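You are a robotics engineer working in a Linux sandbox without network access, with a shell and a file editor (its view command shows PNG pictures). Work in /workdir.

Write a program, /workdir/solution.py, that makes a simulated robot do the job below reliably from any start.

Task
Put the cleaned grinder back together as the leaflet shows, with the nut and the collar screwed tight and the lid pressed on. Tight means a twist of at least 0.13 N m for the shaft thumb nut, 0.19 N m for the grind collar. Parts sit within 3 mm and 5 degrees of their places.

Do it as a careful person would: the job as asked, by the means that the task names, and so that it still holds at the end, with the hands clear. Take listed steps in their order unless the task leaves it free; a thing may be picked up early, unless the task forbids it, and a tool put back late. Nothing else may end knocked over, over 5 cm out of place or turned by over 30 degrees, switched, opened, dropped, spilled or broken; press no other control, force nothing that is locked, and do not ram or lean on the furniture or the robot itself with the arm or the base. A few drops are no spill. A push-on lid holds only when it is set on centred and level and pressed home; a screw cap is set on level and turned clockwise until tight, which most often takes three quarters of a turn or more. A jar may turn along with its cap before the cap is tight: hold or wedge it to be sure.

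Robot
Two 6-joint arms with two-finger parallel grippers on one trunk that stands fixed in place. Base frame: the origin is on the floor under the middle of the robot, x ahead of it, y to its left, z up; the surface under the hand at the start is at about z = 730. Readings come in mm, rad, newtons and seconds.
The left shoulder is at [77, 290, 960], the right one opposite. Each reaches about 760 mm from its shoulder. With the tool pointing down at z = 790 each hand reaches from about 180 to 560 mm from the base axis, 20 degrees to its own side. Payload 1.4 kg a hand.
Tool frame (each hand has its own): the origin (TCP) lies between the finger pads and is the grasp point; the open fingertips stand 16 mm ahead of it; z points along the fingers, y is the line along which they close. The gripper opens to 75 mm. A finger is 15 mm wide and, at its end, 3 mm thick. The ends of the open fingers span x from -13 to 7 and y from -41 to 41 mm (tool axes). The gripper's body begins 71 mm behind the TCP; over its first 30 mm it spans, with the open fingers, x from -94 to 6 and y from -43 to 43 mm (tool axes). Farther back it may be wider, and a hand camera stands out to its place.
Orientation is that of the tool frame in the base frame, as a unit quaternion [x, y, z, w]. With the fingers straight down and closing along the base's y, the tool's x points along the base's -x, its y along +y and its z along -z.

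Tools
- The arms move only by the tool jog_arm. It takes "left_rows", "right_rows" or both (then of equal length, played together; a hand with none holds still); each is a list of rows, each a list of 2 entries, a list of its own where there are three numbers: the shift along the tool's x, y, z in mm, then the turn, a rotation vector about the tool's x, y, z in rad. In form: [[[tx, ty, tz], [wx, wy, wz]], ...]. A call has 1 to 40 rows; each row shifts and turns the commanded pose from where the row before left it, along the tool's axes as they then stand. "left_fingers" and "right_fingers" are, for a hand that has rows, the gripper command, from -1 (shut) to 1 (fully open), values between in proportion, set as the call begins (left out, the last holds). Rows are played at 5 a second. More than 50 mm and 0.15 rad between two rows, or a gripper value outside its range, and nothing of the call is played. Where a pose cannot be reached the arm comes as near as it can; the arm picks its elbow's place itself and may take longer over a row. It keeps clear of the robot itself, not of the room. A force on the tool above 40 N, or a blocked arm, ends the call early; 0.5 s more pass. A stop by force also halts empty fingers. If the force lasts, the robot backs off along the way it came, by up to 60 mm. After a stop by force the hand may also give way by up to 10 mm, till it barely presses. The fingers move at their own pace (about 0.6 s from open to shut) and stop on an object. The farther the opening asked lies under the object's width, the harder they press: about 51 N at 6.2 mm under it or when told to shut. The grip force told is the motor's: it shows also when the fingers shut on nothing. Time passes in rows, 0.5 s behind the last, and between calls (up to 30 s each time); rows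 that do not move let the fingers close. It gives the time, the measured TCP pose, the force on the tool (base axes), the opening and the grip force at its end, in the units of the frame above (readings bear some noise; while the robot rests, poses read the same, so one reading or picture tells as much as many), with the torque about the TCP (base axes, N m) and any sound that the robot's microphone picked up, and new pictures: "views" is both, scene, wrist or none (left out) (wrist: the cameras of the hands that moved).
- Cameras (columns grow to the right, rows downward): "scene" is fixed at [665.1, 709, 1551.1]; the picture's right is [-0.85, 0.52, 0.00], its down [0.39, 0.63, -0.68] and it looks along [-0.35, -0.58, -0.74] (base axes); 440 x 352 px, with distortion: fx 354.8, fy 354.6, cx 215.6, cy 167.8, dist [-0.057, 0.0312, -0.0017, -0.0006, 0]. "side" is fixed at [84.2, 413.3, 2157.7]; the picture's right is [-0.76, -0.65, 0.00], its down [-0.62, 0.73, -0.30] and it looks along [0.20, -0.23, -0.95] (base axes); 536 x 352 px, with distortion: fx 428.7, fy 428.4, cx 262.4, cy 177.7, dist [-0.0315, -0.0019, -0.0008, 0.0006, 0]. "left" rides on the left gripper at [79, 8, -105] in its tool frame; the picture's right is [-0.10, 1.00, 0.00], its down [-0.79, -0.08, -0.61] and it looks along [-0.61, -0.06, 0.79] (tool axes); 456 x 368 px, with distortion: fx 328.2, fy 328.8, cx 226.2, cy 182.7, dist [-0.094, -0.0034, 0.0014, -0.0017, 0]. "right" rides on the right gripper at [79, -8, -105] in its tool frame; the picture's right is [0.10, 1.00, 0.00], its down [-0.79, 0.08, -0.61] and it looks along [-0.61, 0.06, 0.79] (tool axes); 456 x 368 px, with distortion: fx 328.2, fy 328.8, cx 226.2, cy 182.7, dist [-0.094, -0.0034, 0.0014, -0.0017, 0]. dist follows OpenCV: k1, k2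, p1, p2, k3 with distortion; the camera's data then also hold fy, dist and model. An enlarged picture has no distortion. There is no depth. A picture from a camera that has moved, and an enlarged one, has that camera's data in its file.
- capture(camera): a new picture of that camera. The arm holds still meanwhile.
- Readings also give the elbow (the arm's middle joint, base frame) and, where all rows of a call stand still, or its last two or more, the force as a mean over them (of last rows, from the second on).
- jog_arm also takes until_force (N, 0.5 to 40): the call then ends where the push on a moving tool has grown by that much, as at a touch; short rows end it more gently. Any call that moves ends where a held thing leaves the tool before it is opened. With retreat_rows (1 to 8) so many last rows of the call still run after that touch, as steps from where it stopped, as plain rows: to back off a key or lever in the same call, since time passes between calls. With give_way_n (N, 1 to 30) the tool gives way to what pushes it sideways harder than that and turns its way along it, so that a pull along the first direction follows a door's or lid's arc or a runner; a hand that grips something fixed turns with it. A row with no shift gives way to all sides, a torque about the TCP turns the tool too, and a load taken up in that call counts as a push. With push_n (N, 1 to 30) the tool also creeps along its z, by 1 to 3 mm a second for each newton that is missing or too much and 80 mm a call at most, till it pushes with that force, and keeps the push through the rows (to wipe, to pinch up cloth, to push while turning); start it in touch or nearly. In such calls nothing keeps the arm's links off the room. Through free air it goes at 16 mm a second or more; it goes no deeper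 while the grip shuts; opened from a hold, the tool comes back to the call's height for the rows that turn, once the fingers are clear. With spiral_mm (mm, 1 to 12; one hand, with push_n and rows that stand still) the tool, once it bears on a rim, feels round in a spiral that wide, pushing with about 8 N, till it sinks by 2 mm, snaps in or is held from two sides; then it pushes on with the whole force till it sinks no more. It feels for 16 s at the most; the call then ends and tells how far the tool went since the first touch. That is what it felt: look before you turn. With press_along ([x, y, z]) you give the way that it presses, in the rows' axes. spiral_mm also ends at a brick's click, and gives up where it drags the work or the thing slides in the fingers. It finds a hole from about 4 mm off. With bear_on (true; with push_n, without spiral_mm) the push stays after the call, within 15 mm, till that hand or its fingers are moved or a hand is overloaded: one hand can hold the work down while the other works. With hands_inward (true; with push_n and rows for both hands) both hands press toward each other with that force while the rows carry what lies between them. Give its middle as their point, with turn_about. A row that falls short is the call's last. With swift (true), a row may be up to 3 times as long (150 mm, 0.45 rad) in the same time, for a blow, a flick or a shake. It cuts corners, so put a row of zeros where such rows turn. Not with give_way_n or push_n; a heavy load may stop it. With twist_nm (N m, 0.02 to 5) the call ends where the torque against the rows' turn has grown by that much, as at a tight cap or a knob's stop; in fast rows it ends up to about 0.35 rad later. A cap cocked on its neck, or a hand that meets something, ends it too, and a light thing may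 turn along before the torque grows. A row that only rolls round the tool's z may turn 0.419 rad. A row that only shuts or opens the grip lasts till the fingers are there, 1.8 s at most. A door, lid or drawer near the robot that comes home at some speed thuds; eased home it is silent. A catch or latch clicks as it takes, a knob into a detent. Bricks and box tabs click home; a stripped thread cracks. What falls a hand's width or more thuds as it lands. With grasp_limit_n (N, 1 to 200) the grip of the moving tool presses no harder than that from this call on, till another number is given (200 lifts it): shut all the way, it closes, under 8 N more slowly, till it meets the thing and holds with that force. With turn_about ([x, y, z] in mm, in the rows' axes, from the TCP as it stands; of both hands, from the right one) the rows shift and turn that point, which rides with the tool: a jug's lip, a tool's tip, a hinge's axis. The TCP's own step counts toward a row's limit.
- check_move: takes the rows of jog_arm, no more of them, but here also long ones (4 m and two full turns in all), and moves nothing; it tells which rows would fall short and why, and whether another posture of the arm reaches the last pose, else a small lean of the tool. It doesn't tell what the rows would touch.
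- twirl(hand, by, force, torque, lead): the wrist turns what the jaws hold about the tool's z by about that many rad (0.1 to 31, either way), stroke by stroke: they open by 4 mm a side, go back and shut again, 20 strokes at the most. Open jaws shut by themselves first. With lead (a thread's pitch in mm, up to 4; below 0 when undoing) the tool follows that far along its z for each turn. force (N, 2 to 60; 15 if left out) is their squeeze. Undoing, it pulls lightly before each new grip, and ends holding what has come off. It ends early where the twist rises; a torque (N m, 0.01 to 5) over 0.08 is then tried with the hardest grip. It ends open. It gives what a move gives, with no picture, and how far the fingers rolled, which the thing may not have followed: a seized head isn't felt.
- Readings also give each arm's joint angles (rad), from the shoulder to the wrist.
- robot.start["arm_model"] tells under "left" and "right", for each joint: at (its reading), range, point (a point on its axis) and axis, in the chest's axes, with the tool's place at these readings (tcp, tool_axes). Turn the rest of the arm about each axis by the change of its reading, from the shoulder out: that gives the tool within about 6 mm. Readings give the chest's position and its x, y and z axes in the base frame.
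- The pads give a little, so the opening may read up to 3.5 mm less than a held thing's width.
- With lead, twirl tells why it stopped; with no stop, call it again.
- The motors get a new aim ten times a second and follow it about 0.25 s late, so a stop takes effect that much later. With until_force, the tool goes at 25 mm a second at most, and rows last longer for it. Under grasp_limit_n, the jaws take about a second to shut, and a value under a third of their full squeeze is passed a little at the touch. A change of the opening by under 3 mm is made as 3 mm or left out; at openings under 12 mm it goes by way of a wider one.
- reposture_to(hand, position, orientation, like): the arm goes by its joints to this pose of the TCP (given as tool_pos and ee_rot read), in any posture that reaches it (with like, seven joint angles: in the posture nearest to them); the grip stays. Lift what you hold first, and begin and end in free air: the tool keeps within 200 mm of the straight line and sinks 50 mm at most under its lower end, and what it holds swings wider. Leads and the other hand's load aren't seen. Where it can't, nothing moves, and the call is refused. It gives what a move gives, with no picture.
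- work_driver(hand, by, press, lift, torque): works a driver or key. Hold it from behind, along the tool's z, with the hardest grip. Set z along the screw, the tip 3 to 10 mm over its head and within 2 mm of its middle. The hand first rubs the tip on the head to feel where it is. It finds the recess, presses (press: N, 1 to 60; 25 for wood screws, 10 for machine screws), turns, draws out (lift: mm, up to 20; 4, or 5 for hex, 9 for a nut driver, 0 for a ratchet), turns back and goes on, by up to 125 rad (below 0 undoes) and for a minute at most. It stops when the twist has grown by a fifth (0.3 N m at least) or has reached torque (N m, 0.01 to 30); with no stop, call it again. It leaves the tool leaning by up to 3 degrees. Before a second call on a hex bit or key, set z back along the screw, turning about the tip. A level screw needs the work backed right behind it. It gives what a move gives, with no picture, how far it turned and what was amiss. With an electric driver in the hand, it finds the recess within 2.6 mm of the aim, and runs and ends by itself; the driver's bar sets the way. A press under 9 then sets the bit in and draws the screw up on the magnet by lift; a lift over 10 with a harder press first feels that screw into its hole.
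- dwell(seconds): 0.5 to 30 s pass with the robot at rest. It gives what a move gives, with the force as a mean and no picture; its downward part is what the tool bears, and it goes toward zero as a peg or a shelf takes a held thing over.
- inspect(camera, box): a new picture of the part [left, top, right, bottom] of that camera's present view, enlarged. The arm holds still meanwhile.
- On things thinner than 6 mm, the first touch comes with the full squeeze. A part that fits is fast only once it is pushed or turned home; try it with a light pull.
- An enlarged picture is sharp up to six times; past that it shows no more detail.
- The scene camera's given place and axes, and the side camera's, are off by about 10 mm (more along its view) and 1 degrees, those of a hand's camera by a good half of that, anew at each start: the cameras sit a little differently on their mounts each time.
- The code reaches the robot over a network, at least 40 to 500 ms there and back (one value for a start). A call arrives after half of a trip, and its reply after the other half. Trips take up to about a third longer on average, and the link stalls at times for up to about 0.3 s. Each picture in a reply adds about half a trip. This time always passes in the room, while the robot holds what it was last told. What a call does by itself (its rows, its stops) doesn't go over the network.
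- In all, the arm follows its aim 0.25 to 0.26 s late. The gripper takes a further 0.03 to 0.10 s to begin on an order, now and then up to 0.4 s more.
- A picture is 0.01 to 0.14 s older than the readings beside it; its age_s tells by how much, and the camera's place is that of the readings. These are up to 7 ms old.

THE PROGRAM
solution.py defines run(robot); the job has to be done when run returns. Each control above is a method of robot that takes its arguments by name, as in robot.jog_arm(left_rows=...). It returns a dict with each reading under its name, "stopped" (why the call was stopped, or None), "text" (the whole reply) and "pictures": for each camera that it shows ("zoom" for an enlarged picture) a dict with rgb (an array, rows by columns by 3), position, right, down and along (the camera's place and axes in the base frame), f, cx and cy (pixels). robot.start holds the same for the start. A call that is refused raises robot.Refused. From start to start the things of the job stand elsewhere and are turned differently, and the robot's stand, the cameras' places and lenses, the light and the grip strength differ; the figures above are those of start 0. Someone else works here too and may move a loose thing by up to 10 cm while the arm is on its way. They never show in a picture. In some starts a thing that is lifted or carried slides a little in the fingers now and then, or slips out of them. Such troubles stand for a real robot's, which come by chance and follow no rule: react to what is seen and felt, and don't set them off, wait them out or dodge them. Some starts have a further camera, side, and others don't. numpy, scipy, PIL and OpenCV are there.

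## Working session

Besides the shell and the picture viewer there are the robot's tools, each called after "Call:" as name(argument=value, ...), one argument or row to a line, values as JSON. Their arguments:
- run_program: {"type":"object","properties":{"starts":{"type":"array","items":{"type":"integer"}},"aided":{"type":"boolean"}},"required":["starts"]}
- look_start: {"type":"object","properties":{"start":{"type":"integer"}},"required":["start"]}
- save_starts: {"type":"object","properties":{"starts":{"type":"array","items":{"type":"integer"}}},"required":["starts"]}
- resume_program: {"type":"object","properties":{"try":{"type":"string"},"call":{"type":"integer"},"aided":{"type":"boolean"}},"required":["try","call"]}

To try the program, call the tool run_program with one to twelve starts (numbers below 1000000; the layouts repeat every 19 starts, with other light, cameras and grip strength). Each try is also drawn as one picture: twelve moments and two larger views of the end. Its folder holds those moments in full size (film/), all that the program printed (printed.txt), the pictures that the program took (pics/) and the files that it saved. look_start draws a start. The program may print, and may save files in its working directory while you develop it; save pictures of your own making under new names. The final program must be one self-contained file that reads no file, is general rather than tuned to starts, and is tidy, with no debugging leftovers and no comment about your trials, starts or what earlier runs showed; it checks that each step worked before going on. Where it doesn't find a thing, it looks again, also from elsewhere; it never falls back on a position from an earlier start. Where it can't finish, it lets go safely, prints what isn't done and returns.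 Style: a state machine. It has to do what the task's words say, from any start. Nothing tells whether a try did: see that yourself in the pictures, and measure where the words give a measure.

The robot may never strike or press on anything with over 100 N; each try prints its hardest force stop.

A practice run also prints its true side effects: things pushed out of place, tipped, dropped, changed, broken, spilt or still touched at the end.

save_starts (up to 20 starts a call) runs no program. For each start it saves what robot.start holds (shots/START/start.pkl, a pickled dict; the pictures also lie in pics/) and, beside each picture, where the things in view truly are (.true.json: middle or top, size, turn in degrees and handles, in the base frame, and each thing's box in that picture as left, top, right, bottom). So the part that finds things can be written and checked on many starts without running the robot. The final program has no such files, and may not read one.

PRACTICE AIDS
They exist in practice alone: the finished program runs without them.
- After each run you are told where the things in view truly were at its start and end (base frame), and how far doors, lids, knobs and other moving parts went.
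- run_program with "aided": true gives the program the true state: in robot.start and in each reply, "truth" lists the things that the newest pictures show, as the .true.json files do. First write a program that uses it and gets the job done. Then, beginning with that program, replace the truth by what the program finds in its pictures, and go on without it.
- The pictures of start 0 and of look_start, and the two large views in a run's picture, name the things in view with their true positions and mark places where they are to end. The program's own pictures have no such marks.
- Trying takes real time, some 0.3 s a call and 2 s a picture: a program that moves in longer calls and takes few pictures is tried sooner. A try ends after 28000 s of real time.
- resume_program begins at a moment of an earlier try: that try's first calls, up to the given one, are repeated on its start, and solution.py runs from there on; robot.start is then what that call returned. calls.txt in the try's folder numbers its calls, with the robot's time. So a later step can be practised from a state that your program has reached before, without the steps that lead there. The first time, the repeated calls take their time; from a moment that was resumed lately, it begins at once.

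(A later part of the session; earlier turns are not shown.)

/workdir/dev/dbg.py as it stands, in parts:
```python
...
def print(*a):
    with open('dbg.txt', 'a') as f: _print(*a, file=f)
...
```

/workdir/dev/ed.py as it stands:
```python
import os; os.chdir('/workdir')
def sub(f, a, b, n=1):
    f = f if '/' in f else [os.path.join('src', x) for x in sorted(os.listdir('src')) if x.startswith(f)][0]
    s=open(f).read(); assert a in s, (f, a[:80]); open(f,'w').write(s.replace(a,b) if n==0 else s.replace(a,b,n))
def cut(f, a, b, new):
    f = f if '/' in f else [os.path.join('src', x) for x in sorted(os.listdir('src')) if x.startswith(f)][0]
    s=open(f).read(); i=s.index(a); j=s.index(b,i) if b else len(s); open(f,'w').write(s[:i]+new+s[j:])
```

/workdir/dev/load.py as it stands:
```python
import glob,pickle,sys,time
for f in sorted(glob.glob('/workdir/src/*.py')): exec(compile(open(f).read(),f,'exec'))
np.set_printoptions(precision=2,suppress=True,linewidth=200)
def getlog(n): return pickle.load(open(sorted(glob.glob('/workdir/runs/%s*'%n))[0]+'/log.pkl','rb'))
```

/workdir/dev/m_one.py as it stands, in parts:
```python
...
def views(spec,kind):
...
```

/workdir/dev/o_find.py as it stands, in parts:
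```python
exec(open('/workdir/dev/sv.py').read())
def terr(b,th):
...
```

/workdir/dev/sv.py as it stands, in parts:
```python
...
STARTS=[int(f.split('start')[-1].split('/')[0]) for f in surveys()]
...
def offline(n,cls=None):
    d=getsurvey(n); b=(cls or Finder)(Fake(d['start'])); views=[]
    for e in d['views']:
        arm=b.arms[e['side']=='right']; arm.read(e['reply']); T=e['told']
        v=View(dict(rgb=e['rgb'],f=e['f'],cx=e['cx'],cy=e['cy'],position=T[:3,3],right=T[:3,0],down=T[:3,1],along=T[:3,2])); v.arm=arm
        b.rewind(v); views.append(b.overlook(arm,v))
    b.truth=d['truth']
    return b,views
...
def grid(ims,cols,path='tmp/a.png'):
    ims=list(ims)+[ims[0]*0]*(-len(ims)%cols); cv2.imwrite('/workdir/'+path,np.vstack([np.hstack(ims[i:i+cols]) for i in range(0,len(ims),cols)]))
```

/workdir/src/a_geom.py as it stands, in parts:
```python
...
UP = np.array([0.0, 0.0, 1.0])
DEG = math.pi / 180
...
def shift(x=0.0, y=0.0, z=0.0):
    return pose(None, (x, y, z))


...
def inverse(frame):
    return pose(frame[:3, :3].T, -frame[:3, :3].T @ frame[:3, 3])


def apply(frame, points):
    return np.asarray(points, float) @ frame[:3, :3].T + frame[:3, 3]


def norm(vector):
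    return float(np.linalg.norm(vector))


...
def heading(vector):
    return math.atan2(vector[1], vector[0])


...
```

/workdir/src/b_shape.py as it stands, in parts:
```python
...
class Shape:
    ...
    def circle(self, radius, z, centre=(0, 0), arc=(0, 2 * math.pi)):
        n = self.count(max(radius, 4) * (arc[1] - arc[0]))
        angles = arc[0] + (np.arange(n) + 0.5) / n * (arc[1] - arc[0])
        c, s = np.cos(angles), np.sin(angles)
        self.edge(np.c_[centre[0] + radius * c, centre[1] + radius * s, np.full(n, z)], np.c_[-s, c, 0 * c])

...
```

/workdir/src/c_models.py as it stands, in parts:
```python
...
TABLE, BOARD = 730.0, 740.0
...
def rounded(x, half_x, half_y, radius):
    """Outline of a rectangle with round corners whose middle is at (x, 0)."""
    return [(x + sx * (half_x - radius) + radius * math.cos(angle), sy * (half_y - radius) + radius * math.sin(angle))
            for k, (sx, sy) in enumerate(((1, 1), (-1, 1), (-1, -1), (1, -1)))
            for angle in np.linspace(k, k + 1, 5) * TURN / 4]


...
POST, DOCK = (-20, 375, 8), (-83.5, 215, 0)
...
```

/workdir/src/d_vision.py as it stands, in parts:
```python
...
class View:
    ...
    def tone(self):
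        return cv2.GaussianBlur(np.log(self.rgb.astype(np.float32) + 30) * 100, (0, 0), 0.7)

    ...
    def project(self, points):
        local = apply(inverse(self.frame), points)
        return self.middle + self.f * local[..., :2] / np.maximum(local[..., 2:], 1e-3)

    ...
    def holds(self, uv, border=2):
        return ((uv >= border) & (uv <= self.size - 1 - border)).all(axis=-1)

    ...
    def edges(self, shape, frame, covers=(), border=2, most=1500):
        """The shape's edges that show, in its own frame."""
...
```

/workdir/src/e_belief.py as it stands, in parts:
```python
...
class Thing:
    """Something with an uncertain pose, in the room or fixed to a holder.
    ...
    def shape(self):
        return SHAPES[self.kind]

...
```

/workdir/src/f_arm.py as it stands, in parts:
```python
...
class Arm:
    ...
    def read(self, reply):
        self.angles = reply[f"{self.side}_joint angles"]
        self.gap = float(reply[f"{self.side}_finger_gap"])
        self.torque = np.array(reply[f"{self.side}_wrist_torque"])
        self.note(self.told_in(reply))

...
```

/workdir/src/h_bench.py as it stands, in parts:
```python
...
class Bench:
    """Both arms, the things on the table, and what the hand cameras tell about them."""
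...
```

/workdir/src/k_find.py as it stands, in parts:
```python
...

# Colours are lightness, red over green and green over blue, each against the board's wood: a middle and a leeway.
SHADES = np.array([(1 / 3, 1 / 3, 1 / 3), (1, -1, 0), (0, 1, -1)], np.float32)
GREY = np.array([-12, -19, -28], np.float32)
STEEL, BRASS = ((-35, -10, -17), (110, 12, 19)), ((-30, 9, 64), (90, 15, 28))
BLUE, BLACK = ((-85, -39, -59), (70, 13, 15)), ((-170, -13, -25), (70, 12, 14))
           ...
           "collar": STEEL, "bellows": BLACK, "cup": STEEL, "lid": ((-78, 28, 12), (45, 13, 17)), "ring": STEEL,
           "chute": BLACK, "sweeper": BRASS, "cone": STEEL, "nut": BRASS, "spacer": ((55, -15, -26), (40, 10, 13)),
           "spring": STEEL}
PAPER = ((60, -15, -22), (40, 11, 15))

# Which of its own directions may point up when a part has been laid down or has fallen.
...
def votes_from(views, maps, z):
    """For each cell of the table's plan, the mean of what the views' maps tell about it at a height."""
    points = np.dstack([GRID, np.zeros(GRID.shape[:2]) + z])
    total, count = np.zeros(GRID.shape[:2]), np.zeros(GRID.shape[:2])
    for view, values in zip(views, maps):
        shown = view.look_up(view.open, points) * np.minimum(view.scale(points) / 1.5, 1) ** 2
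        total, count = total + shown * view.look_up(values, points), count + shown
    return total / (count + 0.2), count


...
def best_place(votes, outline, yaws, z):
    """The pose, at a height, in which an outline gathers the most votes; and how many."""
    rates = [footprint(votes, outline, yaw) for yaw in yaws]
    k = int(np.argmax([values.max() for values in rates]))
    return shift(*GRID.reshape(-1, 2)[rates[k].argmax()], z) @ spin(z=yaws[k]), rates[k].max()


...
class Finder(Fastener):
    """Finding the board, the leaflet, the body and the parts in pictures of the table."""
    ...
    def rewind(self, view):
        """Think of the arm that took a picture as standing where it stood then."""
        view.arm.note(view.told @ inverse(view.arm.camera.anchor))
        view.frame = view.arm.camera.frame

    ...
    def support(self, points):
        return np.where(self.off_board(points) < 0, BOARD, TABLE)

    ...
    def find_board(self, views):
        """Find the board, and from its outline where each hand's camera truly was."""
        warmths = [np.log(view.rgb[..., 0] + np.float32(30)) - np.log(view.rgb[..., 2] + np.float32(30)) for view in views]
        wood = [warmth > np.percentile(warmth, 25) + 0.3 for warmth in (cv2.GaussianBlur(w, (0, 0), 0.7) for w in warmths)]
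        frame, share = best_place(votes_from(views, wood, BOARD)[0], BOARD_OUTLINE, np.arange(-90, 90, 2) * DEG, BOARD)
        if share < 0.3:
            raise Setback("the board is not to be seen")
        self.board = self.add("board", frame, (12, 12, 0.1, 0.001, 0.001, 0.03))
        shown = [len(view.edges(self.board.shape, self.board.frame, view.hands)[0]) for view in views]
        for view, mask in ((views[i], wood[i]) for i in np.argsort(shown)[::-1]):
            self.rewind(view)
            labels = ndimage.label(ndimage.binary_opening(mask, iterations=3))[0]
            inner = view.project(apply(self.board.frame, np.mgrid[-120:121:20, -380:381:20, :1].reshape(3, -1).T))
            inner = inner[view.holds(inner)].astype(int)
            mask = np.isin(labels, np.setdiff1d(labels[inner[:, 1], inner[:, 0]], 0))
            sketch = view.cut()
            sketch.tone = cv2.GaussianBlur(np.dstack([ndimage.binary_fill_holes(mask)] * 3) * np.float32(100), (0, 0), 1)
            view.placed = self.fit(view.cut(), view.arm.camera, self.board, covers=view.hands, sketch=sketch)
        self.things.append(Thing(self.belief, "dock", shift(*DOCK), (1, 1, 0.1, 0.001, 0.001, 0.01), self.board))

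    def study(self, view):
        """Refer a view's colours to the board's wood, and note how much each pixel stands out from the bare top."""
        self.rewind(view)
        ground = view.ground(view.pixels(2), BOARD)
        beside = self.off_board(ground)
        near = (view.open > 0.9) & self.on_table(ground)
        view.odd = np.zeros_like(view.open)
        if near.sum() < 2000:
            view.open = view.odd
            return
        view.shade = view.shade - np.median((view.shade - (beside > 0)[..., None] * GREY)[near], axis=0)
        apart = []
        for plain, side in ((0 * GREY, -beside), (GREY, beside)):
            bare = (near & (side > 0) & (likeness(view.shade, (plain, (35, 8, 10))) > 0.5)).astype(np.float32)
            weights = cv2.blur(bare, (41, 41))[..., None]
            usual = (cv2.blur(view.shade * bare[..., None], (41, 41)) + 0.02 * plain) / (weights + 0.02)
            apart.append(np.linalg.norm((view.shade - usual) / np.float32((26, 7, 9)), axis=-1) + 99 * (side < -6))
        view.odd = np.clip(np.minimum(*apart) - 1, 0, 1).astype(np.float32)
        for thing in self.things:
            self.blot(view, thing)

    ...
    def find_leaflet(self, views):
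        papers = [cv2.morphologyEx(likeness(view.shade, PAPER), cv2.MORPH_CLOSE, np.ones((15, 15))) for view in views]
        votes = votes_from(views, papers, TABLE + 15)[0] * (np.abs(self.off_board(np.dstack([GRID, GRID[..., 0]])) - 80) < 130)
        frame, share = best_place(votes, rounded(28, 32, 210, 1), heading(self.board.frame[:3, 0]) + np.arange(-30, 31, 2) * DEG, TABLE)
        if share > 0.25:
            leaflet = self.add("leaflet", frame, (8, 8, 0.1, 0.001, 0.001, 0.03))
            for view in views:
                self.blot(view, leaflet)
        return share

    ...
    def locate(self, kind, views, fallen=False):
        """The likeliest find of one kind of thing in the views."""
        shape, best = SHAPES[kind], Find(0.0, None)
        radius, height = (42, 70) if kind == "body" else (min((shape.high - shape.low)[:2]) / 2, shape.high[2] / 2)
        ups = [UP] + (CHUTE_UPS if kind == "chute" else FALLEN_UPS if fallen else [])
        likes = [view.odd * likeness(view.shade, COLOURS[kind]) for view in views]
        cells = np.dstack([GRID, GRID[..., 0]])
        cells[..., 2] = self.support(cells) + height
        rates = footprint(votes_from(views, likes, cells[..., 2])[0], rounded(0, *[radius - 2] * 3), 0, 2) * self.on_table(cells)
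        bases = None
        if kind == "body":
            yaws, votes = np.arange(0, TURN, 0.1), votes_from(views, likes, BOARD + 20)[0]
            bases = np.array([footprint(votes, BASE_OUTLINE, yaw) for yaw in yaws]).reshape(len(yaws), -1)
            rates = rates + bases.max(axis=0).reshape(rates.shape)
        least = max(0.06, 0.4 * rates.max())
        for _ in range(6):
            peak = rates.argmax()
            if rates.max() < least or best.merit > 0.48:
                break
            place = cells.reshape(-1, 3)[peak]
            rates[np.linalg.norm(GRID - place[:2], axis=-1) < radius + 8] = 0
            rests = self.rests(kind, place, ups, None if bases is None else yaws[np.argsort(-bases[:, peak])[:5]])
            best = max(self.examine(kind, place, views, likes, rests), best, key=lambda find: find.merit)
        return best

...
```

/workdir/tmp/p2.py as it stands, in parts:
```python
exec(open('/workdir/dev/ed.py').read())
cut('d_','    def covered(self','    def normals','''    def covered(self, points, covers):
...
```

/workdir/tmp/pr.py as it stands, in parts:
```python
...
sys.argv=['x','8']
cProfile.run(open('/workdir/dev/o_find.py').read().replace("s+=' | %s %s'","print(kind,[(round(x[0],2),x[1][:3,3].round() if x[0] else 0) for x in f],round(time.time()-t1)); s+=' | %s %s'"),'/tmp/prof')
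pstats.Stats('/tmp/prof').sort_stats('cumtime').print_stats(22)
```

View /workdir/tmp/a.png

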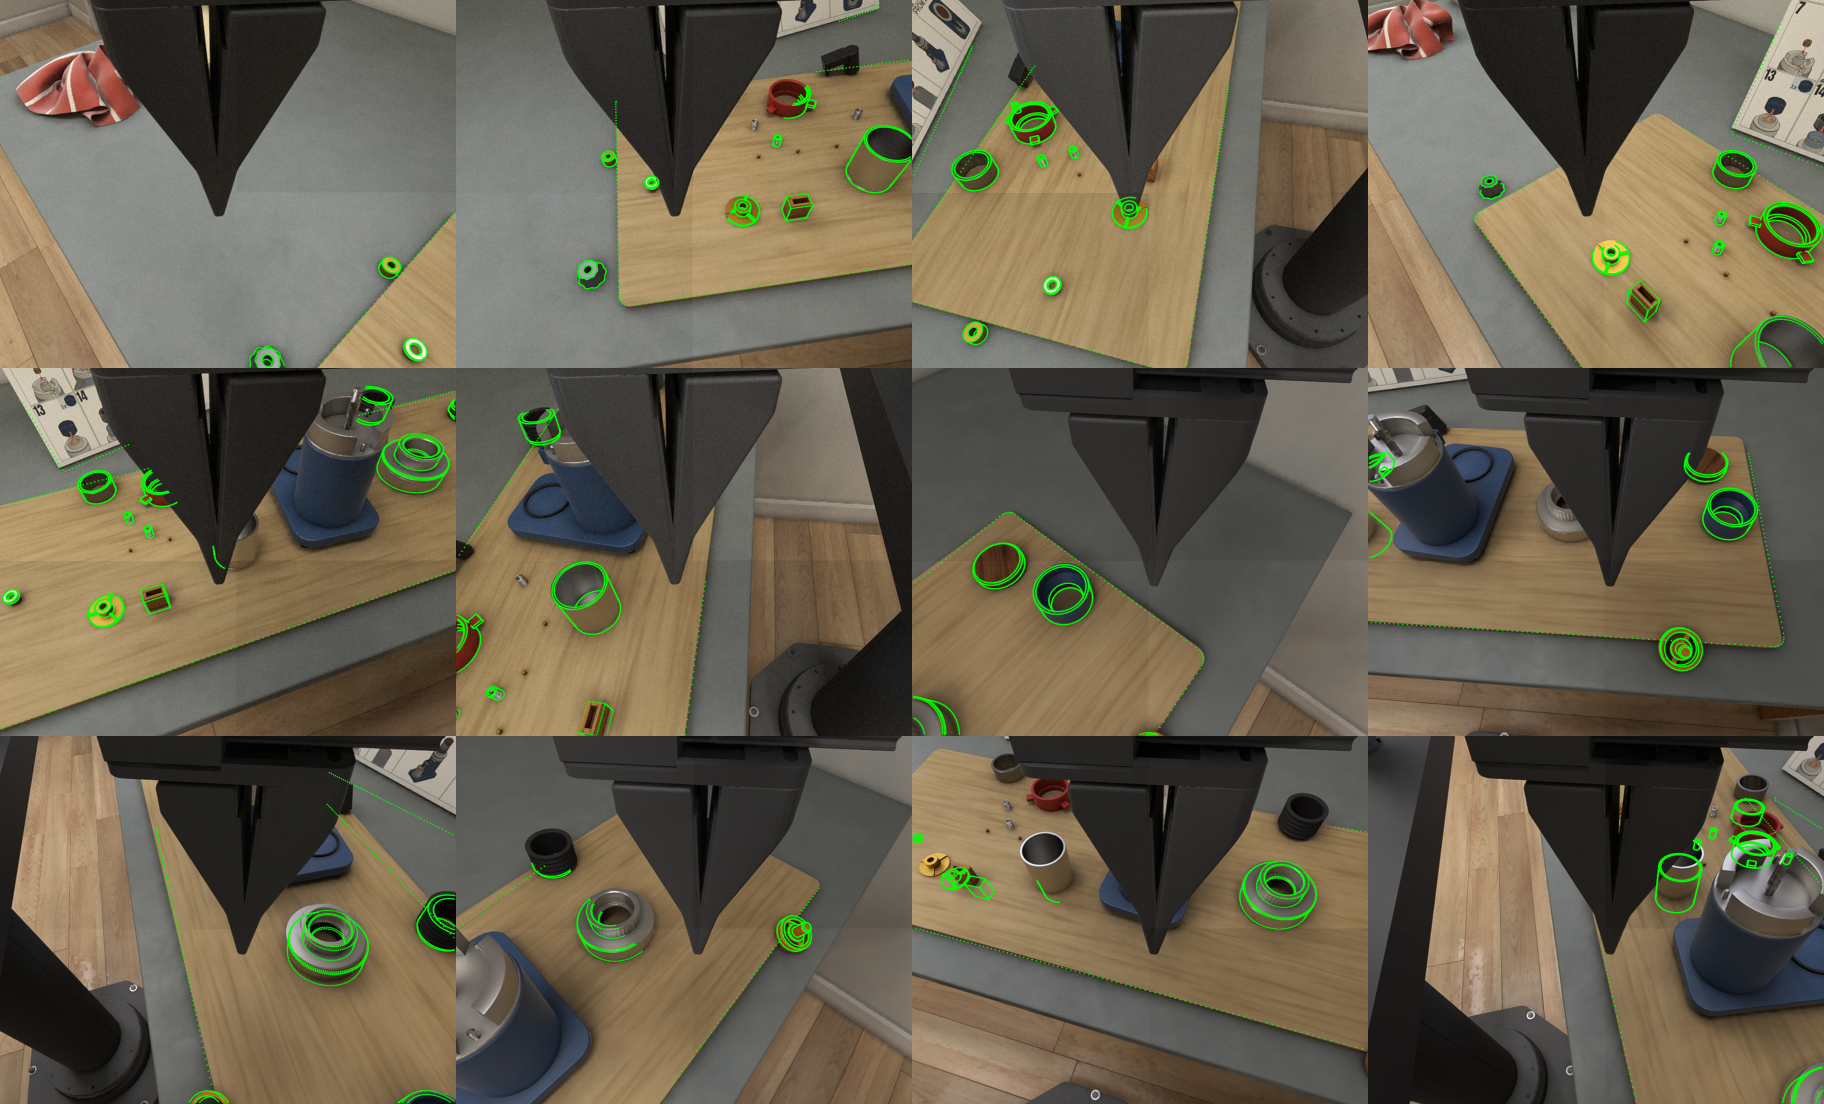

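```bash
cd /workdir; export OMP_NUM_THREADS=1 OPENBLAS_NUM_THREADS=1; cat > tmp/v7.py <<'EOF'
exec(open('/workdir/dev/sv.py').read())
n=int(sys.argv[1]); b,views=offline(n); ims=[]
f0=Bench.fit
def fit(self,view,camera,thing,**k):
    view.frame=camera.frame
    im=np.ascontiguousarray(view.rgb[...,::-1]).copy(); im[k['sketch'].tone[...,0]>50,2]=255
    def dr(col):
        p,_=view.edges(thing.shape,thing.frame,k['covers'])
        for u in view.project(apply(thing.frame,p)): cv2.circle(im,tuple(u.astype(int)),3,col,-1)
    dr((255,0,0)); r=f0(self,view,camera,thing,**k); view.frame=camera.frame; dr((0,255,0))
    im=cv2.resize(im[::-1,::-1],None,fx=.45,fy=.45,interpolation=cv2.INTER_AREA); cv2.putText(im,'%s %s'%(camera.holder.side,r and '%.2f %d'%(r.score,r.count)),(5,20),0,.6,(0,255,255),2); ims.append(im)
    print(camera.holder.side,r and round(r.score,2),b.belief.mean[camera.holder.span][:12]*np.r_[1,1,1,[1000]*9]); return r
Bench.fit=fit
b.find_board(views); grid(ims,4)
EOF
python3 tmp/v7.py 1
```

```text
right 0.63 [  2.79 -10.48   0.4   15.38   5.49  -5.98  -0.24   2.52   0.31   3.6  -77.25 -21.85]
left 0.89 [  3.45   3.52  -0.81   1.52 -12.69   4.17  -0.17  -6.65  -0.28 -11.08  55.36 -32.6 ]
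left 0.87 [  2.07   4.45  -1.52  -2.27 -16.53  -1.71   0.07  -5.47   0.21 -10.31  60.95 -22.32]
right 0.68 [  9.27 -10.87  -1.38  43.9  -19.13 -13.34  -0.53  12.07   3.62  24.28 -40.02 -48.63]
right False [  9.27 -10.87  -1.38  43.9  -19.13 -13.34  -0.53  12.07   3.62  24.28 -40.02 -48.63]
left 0.82 [ -1.6    6.09   0.24   1.01 -11.12  -3.78   0.15  -8.96  -0.71  -8.15  60.62 -14.42]
right 0.62 [  9.25 -11.34   0.4   45.33 -18.66 -13.07  -0.52  12.14   2.8   25.11 -40.44 -43.51]
right 0.78 [ 10.39  -8.73  -3.6   57.66 -26.51  -9.11  -0.36   3.14   7.77  40.77 -32.48 -24.52]
left 0.82 [ -1.83   5.25  -0.04   2.54 -11.95  -9.88   0.4   -6.21   0.08 -15.5   57.6  -24.5 ]
right False [ 10.61  -8.7   -3.57  57.81 -26.59  -9.7   -0.39   3.16   7.7   40.81 -32.3  -24.14]
left 0.74 [ -1.69   5.51  -0.13   2.63 -13.7  -10.68   0.43  -5.61   0.35 -14.66  57.59 -23.14]
left 0.93 [ -2.86   4.7    1.2    2.31 -11.68  -9.11   0.36  -2.    -1.65 -19.44  58.47 -27.04]
```

View /workdir/tmp/a.png

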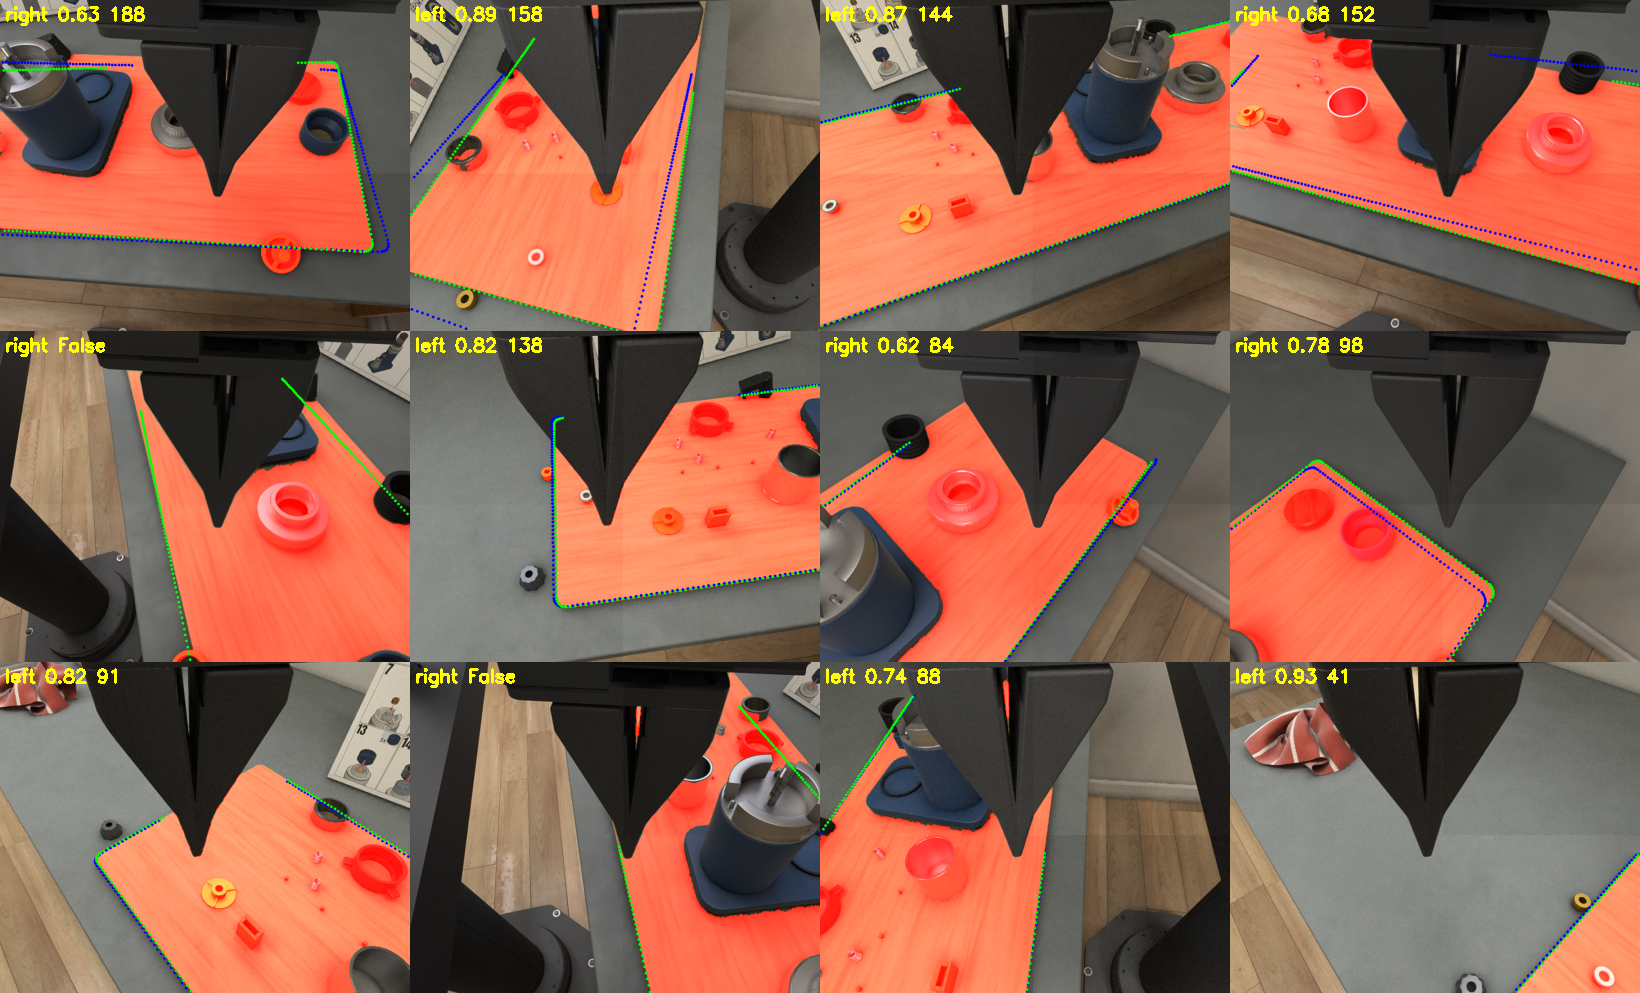

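```bash
cd /workdir; cat > tmp/p3.py <<'EOF'
exec(open('/workdir/dev/ed.py').read())
cut('k_','        shown = [len(view.edges(self.board.shape','    def study','''        shown = [len(view.edges(self.board.shape, self.board.frame, view.hands)[0]) for view in views]
        order, prior, rounds = np.argsort(shown)[::-1], (self.belief.mean, self.belief.cov), []
        wood = [ndimage.label(ndimage.binary_opening(mask, iterations=3))[0].astype(np.int16) for mask in wood]
        while len(rounds) < 2 or len(rounds) < 5 and max(rounds)[0] < 0.72:
            self.belief.mean, self.belief.cov = map(np.copy, prior)
            fits = [self.register(views[i], wood[i]) for i in order]
            rounds.append((sum(fit.score * fit.count for fit in fits if fit) / sum(shown), len(rounds),
                           self.belief.mean, self.belief.cov))
            order = np.r_[order[2:8], order[:2], order[8:]]
        self.belief.mean, self.belief.cov = max(rounds)[2:]
        self.things.append(Thing(self.belief, "dock", shift(*DOCK), (1, 1, 0.1, 0.001, 0.001, 0.01), self.board))

    def register(self, view, patches):
        """Fit the board's outline in a view, led by the numbered patches of wood colour that lie on it."""
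        self.rewind(view)
        inner = view.project(apply(self.board.frame, np.mgrid[-120:121:20, -380:381:20, :1].reshape(3, -1).T))
        inner = inner[view.holds(inner)].astype(int)
        mask = ndimage.binary_fill_holes(np.isin(patches, np.setdiff1d(patches[inner[:, 1], inner[:, 0]], 0)))
        sketch = view.cut()
        sketch.tone = cv2.GaussianBlur(np.dstack([mask] * 3) * np.float32(100), (0, 0), 1)
        return self.fit(view.cut(), view.arm.camera, self.board, covers=view.hands, sketch=sketch)

''')
EOF
python3 tmp/p3.py; cat > dev/o_board.py <<'EOF'
exec(open('/workdir/dev/sv.py').read())
R=Finder.register; L=[]
def reg(s,v,p): r=R(s,v,p); L.append((r.score*r.count if r else 0, r.count if r else 0)); return r
Finder.register=reg
for n in (map(int,sys.argv[1].split(',')) if len(sys.argv)>1 else STARTS):
    L.clear(); t=time.time(); b,views=offline(n); t1=time.time(); b.find_board(views); F=b.board.frame
    sp=[t for t in b.truth if 'spacer' in t['name']][0]['centre']
    print(n,'board',F[:3,3],'%.1f'%(heading(F[:3,0])/DEG),'spacer rel',apply(inverse(F),sp),np.array(L).reshape(-1,len(views),2).sum(1).round().tolist(),'%.1f %.1f'%(t1-t,time.time()-t1),flush=True)
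EOF
export OMP_NUM_THREADS=1 OPENBLAS_NUM_THREADS=1; (timeout 570 python3 dev/o_board.py 1,10,11,13,14,15,18,2,3,4 > tmp/f1.txt 2>&1 &  timeout 570 python3 dev/o_board.py 5,7,0,17,20,24,26,32,6,8 > tmp/f2.txt 2>&1; wait); cat tmp/f1.txt tmp/f2.txt
```

```text
1 board [496.27 -55.07 739.99] 0.4 spacer rel [-16.95 374.18  10.04] [[907.0, 1182.0], [1047.0, 1253.0]] 0.9 5.7
10 board [497.33 -11.74 740.  ] -0.8 spacer rel [-22.69 381.46  10.02] [[1147.0, 1365.0], [1175.0, 1384.0]] 1.0 5.9
11 board [396.68  -4.96 740.  ] 0.0 spacer rel [-16.63 374.97   9.99] [[1114.0, 1245.0], [1123.0, 1253.0]] 1.0 5.3
13 board [354.58 -11.   740.  ] -0.1 spacer rel [-25.03 380.97  10.  ] [[821.0, 1124.0], [861.0, 1157.0]] 1.0 4.9
14 board [397.25  94.47 740.  ] 0.2 spacer rel [-16.06 375.58   9.96] [[1062.0, 1303.0], [1060.0, 1314.0]] 1.0 5.6
15 board [454.84  98.23 740.  ] 1.1 spacer rel [-18.92 375.18   9.99] [[1249.0, 1546.0], [1285.0, 1592.0]] 1.0 6.1
18 board [399.46  -8.99 740.  ] 0.0 spacer rel [-19.46 378.99   9.94] [[1112.0, 1288.0], [1127.0, 1311.0]] 1.0 5.2
2 board [448.28  -6.43 740.  ] -0.0 spacer rel [-18.54 376.42  10.  ] [[1184.0, 1487.0], [1187.0, 1493.0]] 0.9 5.9
3 board [399.94  95.91 740.  ] 0.3 spacer rel [-18.25 374.18   9.97] [[1028.0, 1359.0], [1038.0, 1358.0]] 1.0 5.7
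4 board [545.7   -3.25 740.  ] 0.2 spacer rel [-14.2  373.31  10.01] [[948.0, 1149.0], [882.0, 1098.0]] 1.0 5.4
5 board [499.24  44.68 740.  ] 0.2 spacer rel [-17.83 375.39  10.02] [[1254.0, 1452.0], [1211.0, 1420.0]] 0.8 5.6
7 board [334.61 -18.77 740.  ] -1.2 spacer rel [-17.6  373.48  10.  ] [[1061.0, 1188.0], [1053.0, 1189.0]] 0.9 4.6
0 board [443.03  -2.   740.  ] 1.3 spacer rel [-20.81 370.55  10.01] [[1154.0, 1371.0], [1173.0, 1395.0]] 1.0 5.5
17 board [391.54  -1.13 740.  ] 0.4 spacer rel [-18.74 375.28   9.98] [[1027.0, 1283.0], [1014.0, 1271.0]] 1.0 5.2
20 board [496.36 -55.31 740.  ] 0.1 spacer rel [-18.64 374.35  10.03] [[1122.0, 1287.0], [972.0, 1178.0]] 1.0 5.2
24 board [498.76  45.13 739.99] -0.3 spacer rel [-20.62 374.77  10.01] [[1065.0, 1217.0], [1053.0, 1266.0]] 0.9 5.5
26 board [334.48 -18.54 740.  ] -1.2 spacer rel [-17.44 373.25  10.02] [[1042.0, 1168.0], [1036.0, 1157.0]] 1.0 4.9
32 board [354.61 -10.9  740.  ] -0.2 spacer rel [-25.65 380.83  10.01] [[793.0, 1098.0], [802.0, 1102.0], [840.0, 1146.0]] 1.0 6.9
6 board [ 398.63 -103.52  740.  ] -0.1 spacer rel [-19.09 373.5   10.04] [[1062.0, 1328.0], [1039.0, 1303.0]] 1.0 5.5
8 board [399.91  45.22 740.  ] -0.2 spacer rel [-21.05 374.71  10.01] [[1070.0, 1341.0], [1057.0, 1329.0]] 1.0 5.4
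```

```bash
cd /workdir; export OMP_NUM_THREADS=1 OPENBLAS_NUM_THREADS=1; timeout 570 python3 dev/o_find.py 1,3,13
```

```text
1 leaf 0.54  | body 35 | carr 66 | hopp 55 | guar 71 | coll 56 | bell 68 | cup 45 | lid 58 | ring 69 | chut 45 !![-7. 13.  3.] t45/23 | swee 75 | cone 60 | nut 75 | spac 71 | spri 62 | spri 60 | spri 64 7 40
3 leaf 0.60  | body 18 MISSING | carr 71 | hopp 62 | guar 68 | coll 58 | bell 45 | cup 52 | lid 50 | ring 72 | chut 48 | swee 79 | cone 68 | nut 76 | spac 76 | spri 64 | spri 64 | spri 53 !![ -34. -305.    0.] t0/0 7 43
13 leaf 0.64  | body 45 | carr 75 | hopp 45 | guar 75 | coll 64 | bell 69 !![ 1. -8.  7.] t0/0 | cup 18 MISSING | lid 40 | ring 71 | chut 38 | swee 65 | cone 71 | nut 48 | spac 29 MISSING | spri 61 | spri 75 | spri 68 7 43
```

View /workdir/tmp/a.png

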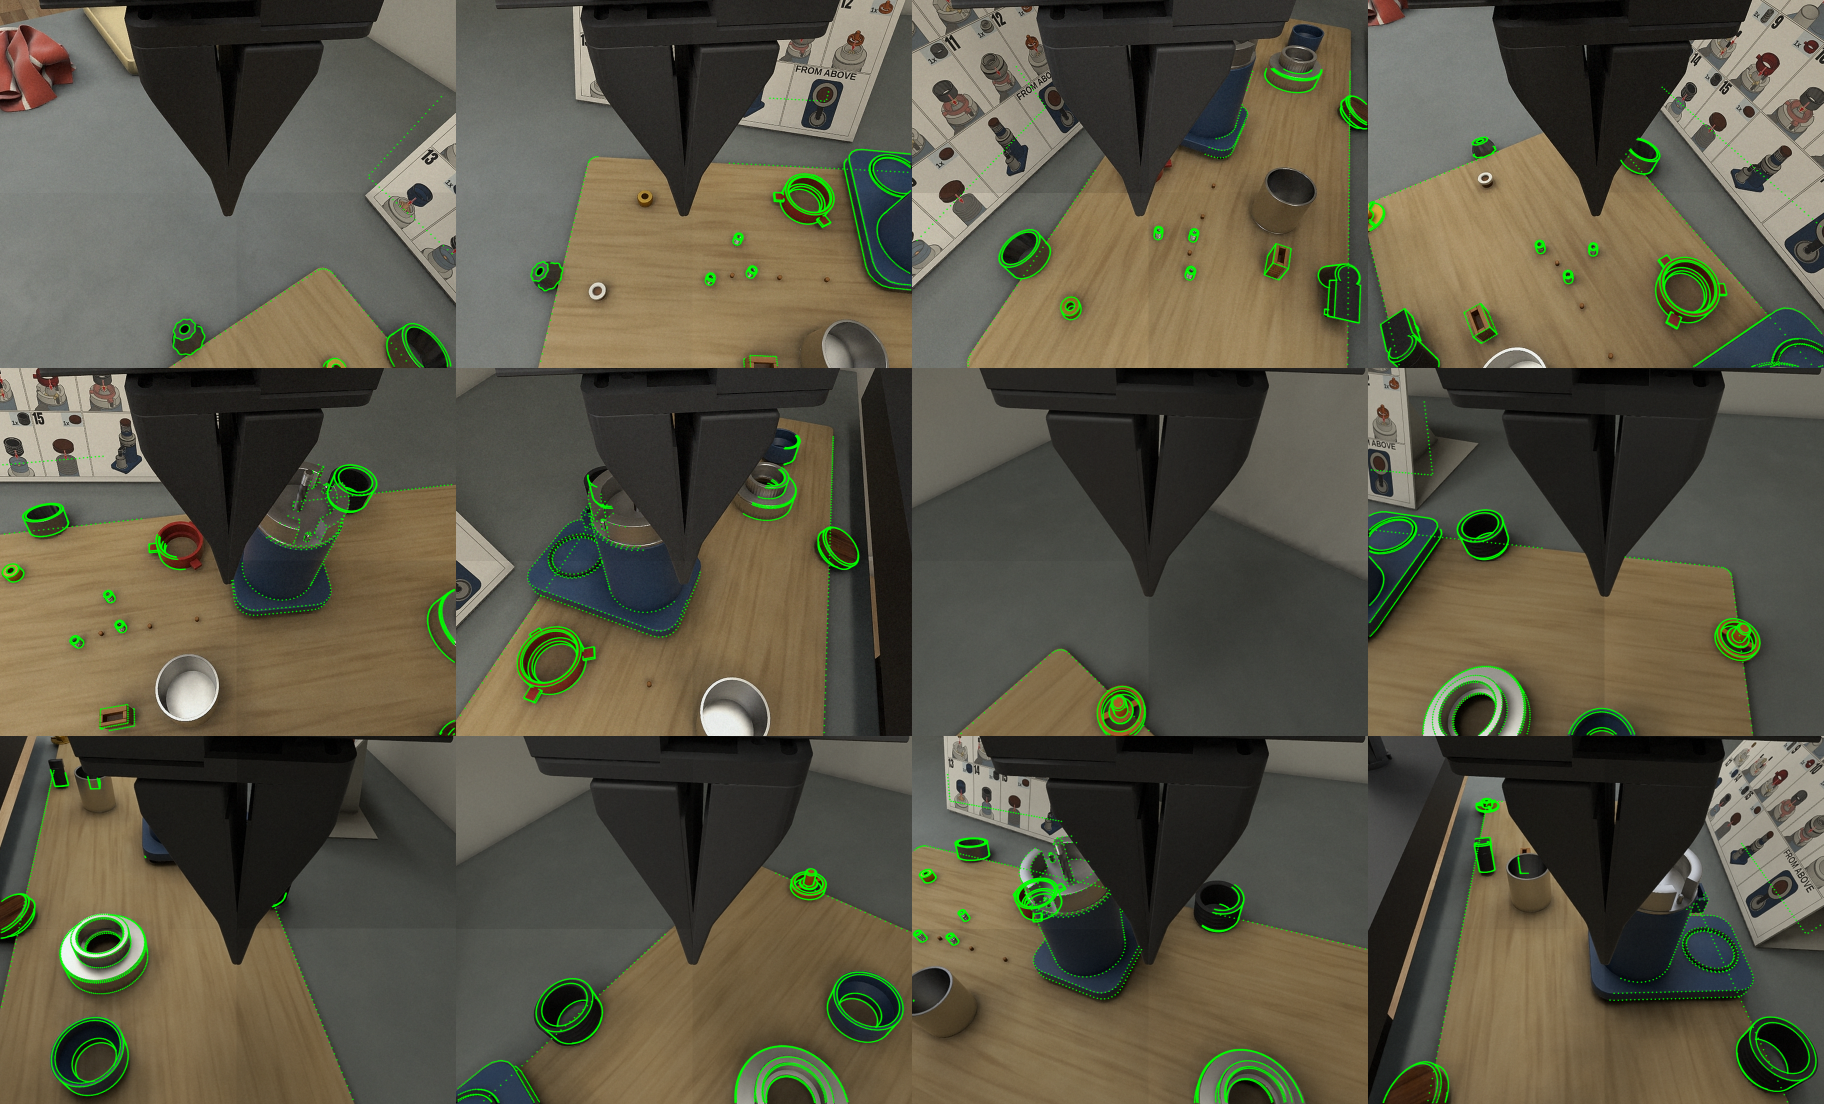

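```bash
cd /workdir; cat > tmp/p4.py <<'EOF'
exec(open('/workdir/dev/ed.py').read())
cut('k_','        papers = [cv2','        if share > 0.25','''        behind = apply(inverse(self.board.frame), CELLS)[..., 0] - self.board.shape.high[0]
        votes = votes_from(views, [view.odd for view in views], TABLE + 15)[0] * (np.abs(behind - 110) < 110)
        yaws = heading(self.board.frame[:3, 0]) + np.arange(-30, 31, 2) * DEG
        frame, share = best_place(votes, rounded(36, 32, 210, 1), yaws, TABLE)
''')
cut('k_','GRID = ','\n# Colours','''CELLS = np.mgrid[120:900:CELL, -750:750:CELL, :1][..., 0].transpose(1, 2, 0)
''')
sub('k_','points = np.dstack([GRID, np.zeros(GRID.shape[:2]) + z])','points = CELLS + np.multiply.outer(z, UP)')
sub('k_','np.zeros(GRID.shape[:2]), np.zeros(GRID.shape[:2])','np.zeros((2, *CELLS.shape[:2]))')
sub('k_','shift(*GRID.reshape(-1, 2)[rates[k].argmax()], z)','shift(*CELLS.reshape(-1, 3)[rates[k].argmax()] + z * UP)')
sub('k_','''        cells = np.dstack([GRID, GRID[..., 0]])
        cells[..., 2] = self.support(cells) + height
''','''        cells = CELLS + np.multiply.outer(self.support(CELLS) + height, UP)
''')
sub('k_','np.linalg.norm(GRID - place[:2], axis=-1)','np.linalg.norm(cells - place, axis=-1)')
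sub('k_','''        radius, height = (42, 70) if kind == "body" else (min((shape.high - shape.low)[:2]) / 2, shape.high[2] / 2)
''','''        radius, height = {"body": (42, 70), "cup": (26, 52), "chute": (14, 15), "guard": (21, 10)}.get(
            kind, (min((shape.high - shape.low)[:2]) / 2, shape.high[2] / 2))
''')
sub('k_','"spacer": ((55, -15, -26), (40, 10, 13))','"spacer": ((50, -15, -26), (50, 10, 13))')
sub('k_','PAPER = ((60, -15, -22), (40, 11, 15))\n','')
sub('k_','STEEL, BRASS = ((-35, -10, -17), (110, 12, 19))','STEEL, BRASS = ((-20, -11, -19), (130, 12, 19))')
EOF
python3 tmp/p4.py; export OMP_NUM_THREADS=1 OPENBLAS_NUM_THREADS=1; cat > tmp/pr2.py <<'EOF'
s=open('/workdir/dev/o_find.py').read()
s=s.replace("for n in (map","""E=Finder.examine
def ex(self,kind,place,*a):
    f=E(self,kind,place,*a)
    if kind in sys.argv[2]: print(kind,place,round(f.merit,2),f.frame is not None and (f.frame[:3,3],heading(f.frame[:3,0])/DEG,[views.index(v) for v in f.views]))
    return f
Finder.examine=ex
for n in (map""")
exec(s)
EOF
timeout 570 python3 tmp/pr2.py 13,3 body,cup,spacer
```

```text
body [475.  20. 810.] 0.15 (array([478.57,  14.57, 740.49]), 176.8614495936806, [5, 11])
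body [405.  25. 810.] 0.45 (array([400.98,  19.34, 741.3 ]), -3.2870930402508125, [5, 10, 4])
body [375.  65. 810.] 0.1 (array([390.18,  25.97, 739.83]), -27.258890212943466, [10, 5, 4])
body [450.  65. 810.] 0.08 (array([479.82,  57.11, 741.  ]), -137.6163169812703, [5, 3, 1])
body [455. -30. 810.] 0.09 (array([501.68,  23.7 , 747.01]), 138.2274668868925, [11, 4])
body [355.  15. 810.] 0.37 (array([401.17,  19.78, 740.35]), -1.5236487008944184, [10, 4, 2])
cup [280. 135. 792.] 0.57 (array([279.32, 137.49, 740.97]), 5.109688459915777e-05, [4, 2, 5])
spacer [640.  445.  731.9] 0.28 (array([635.64, 447.72, 729.98]), 0.008931653903519875, [0])
spacer [585.   70.  731.9] 0.22 (array([583.5 ,  79.9 , 730.01]), -2.990208469295822e-05, [3, 5, 11])
spacer [590.  105.  731.9] 0.27 (array([599.32, 101.81, 730.  ]), 0.0018555920248749232, [5, 3, 11])
spacer [640.  315.  731.9] 0.29 (array([628.33, 314.13, 729.91]), 0.001407466741102258, [2, 3, 4])
spacer [605.  210.  731.9] 0.25 (array([604.05, 206.98, 730.01]), -0.0033193326002260723, [3, 2, 4])
spacer [600.  175.  731.9] 0.24 (array([598.61, 187.8 , 729.98]), -0.009521247447728243, [3, 2, 11])
13 leaf 0.53  | body 45 | carr 75 | hopp 45 | guar 75 | coll 64 | bell 69 !![ 1. -8.  7.] t0/0 | cup 57 | lid 40 | ring 70 | chut 35 | swee 65 | cone 72 | nut 43 | spac 29 MISSING | spri 62 | spri 49 !![-13. 110.  -0.] t0/0 | spri 74 7 41
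body [315. 110. 810.] 0.13 (array([314.25, 121.59, 737.06]), -148.5971398218087, [4, 5, 2])
body [265. 115. 810.] 0.05 (array([285.62,  89.86, 740.02]), -21.962727337344578, [4, 2, 5])
body [260.  65. 810.] 0.09 (array([272.96,  77.3 , 741.21]), 4.299536929561929, [4, 5, 2])
body [320.  60. 810.] 0.18 (array([328.4 ,  80.62, 741.83]), 170.7460071245706, [10, 4, 5])
body [325. 160. 810.] 0.04 (array([353.23, 138.88, 745.71]), -101.88552178694145, [4, 1, 5])
body [290.  20. 810.] 0.16 (array([322.74,  87.73, 739.34]), 63.48650779604041, [10, 4, 11])
cup [345. 210. 792.] 0.51 (array([345.29, 212.04, 740.92]), 3.8873322863574704, [3, 4, 1])
spacer [385.  475.  741.9] 0.77 (array([379.67, 472.14, 748.26]), 0.16650250219298526, [0, 1, 3])
3 leaf 0.53  | body 18 MISSING | carr 71 | hopp 62 | guar 71 | coll 58 | bell 45 | cup 51 | lid 50 | ring 71 | chut 48 | swee 79 | cone 69 | nut 76 | spac 77 | spri 64 | spri 63 | spri 67 7 43
```

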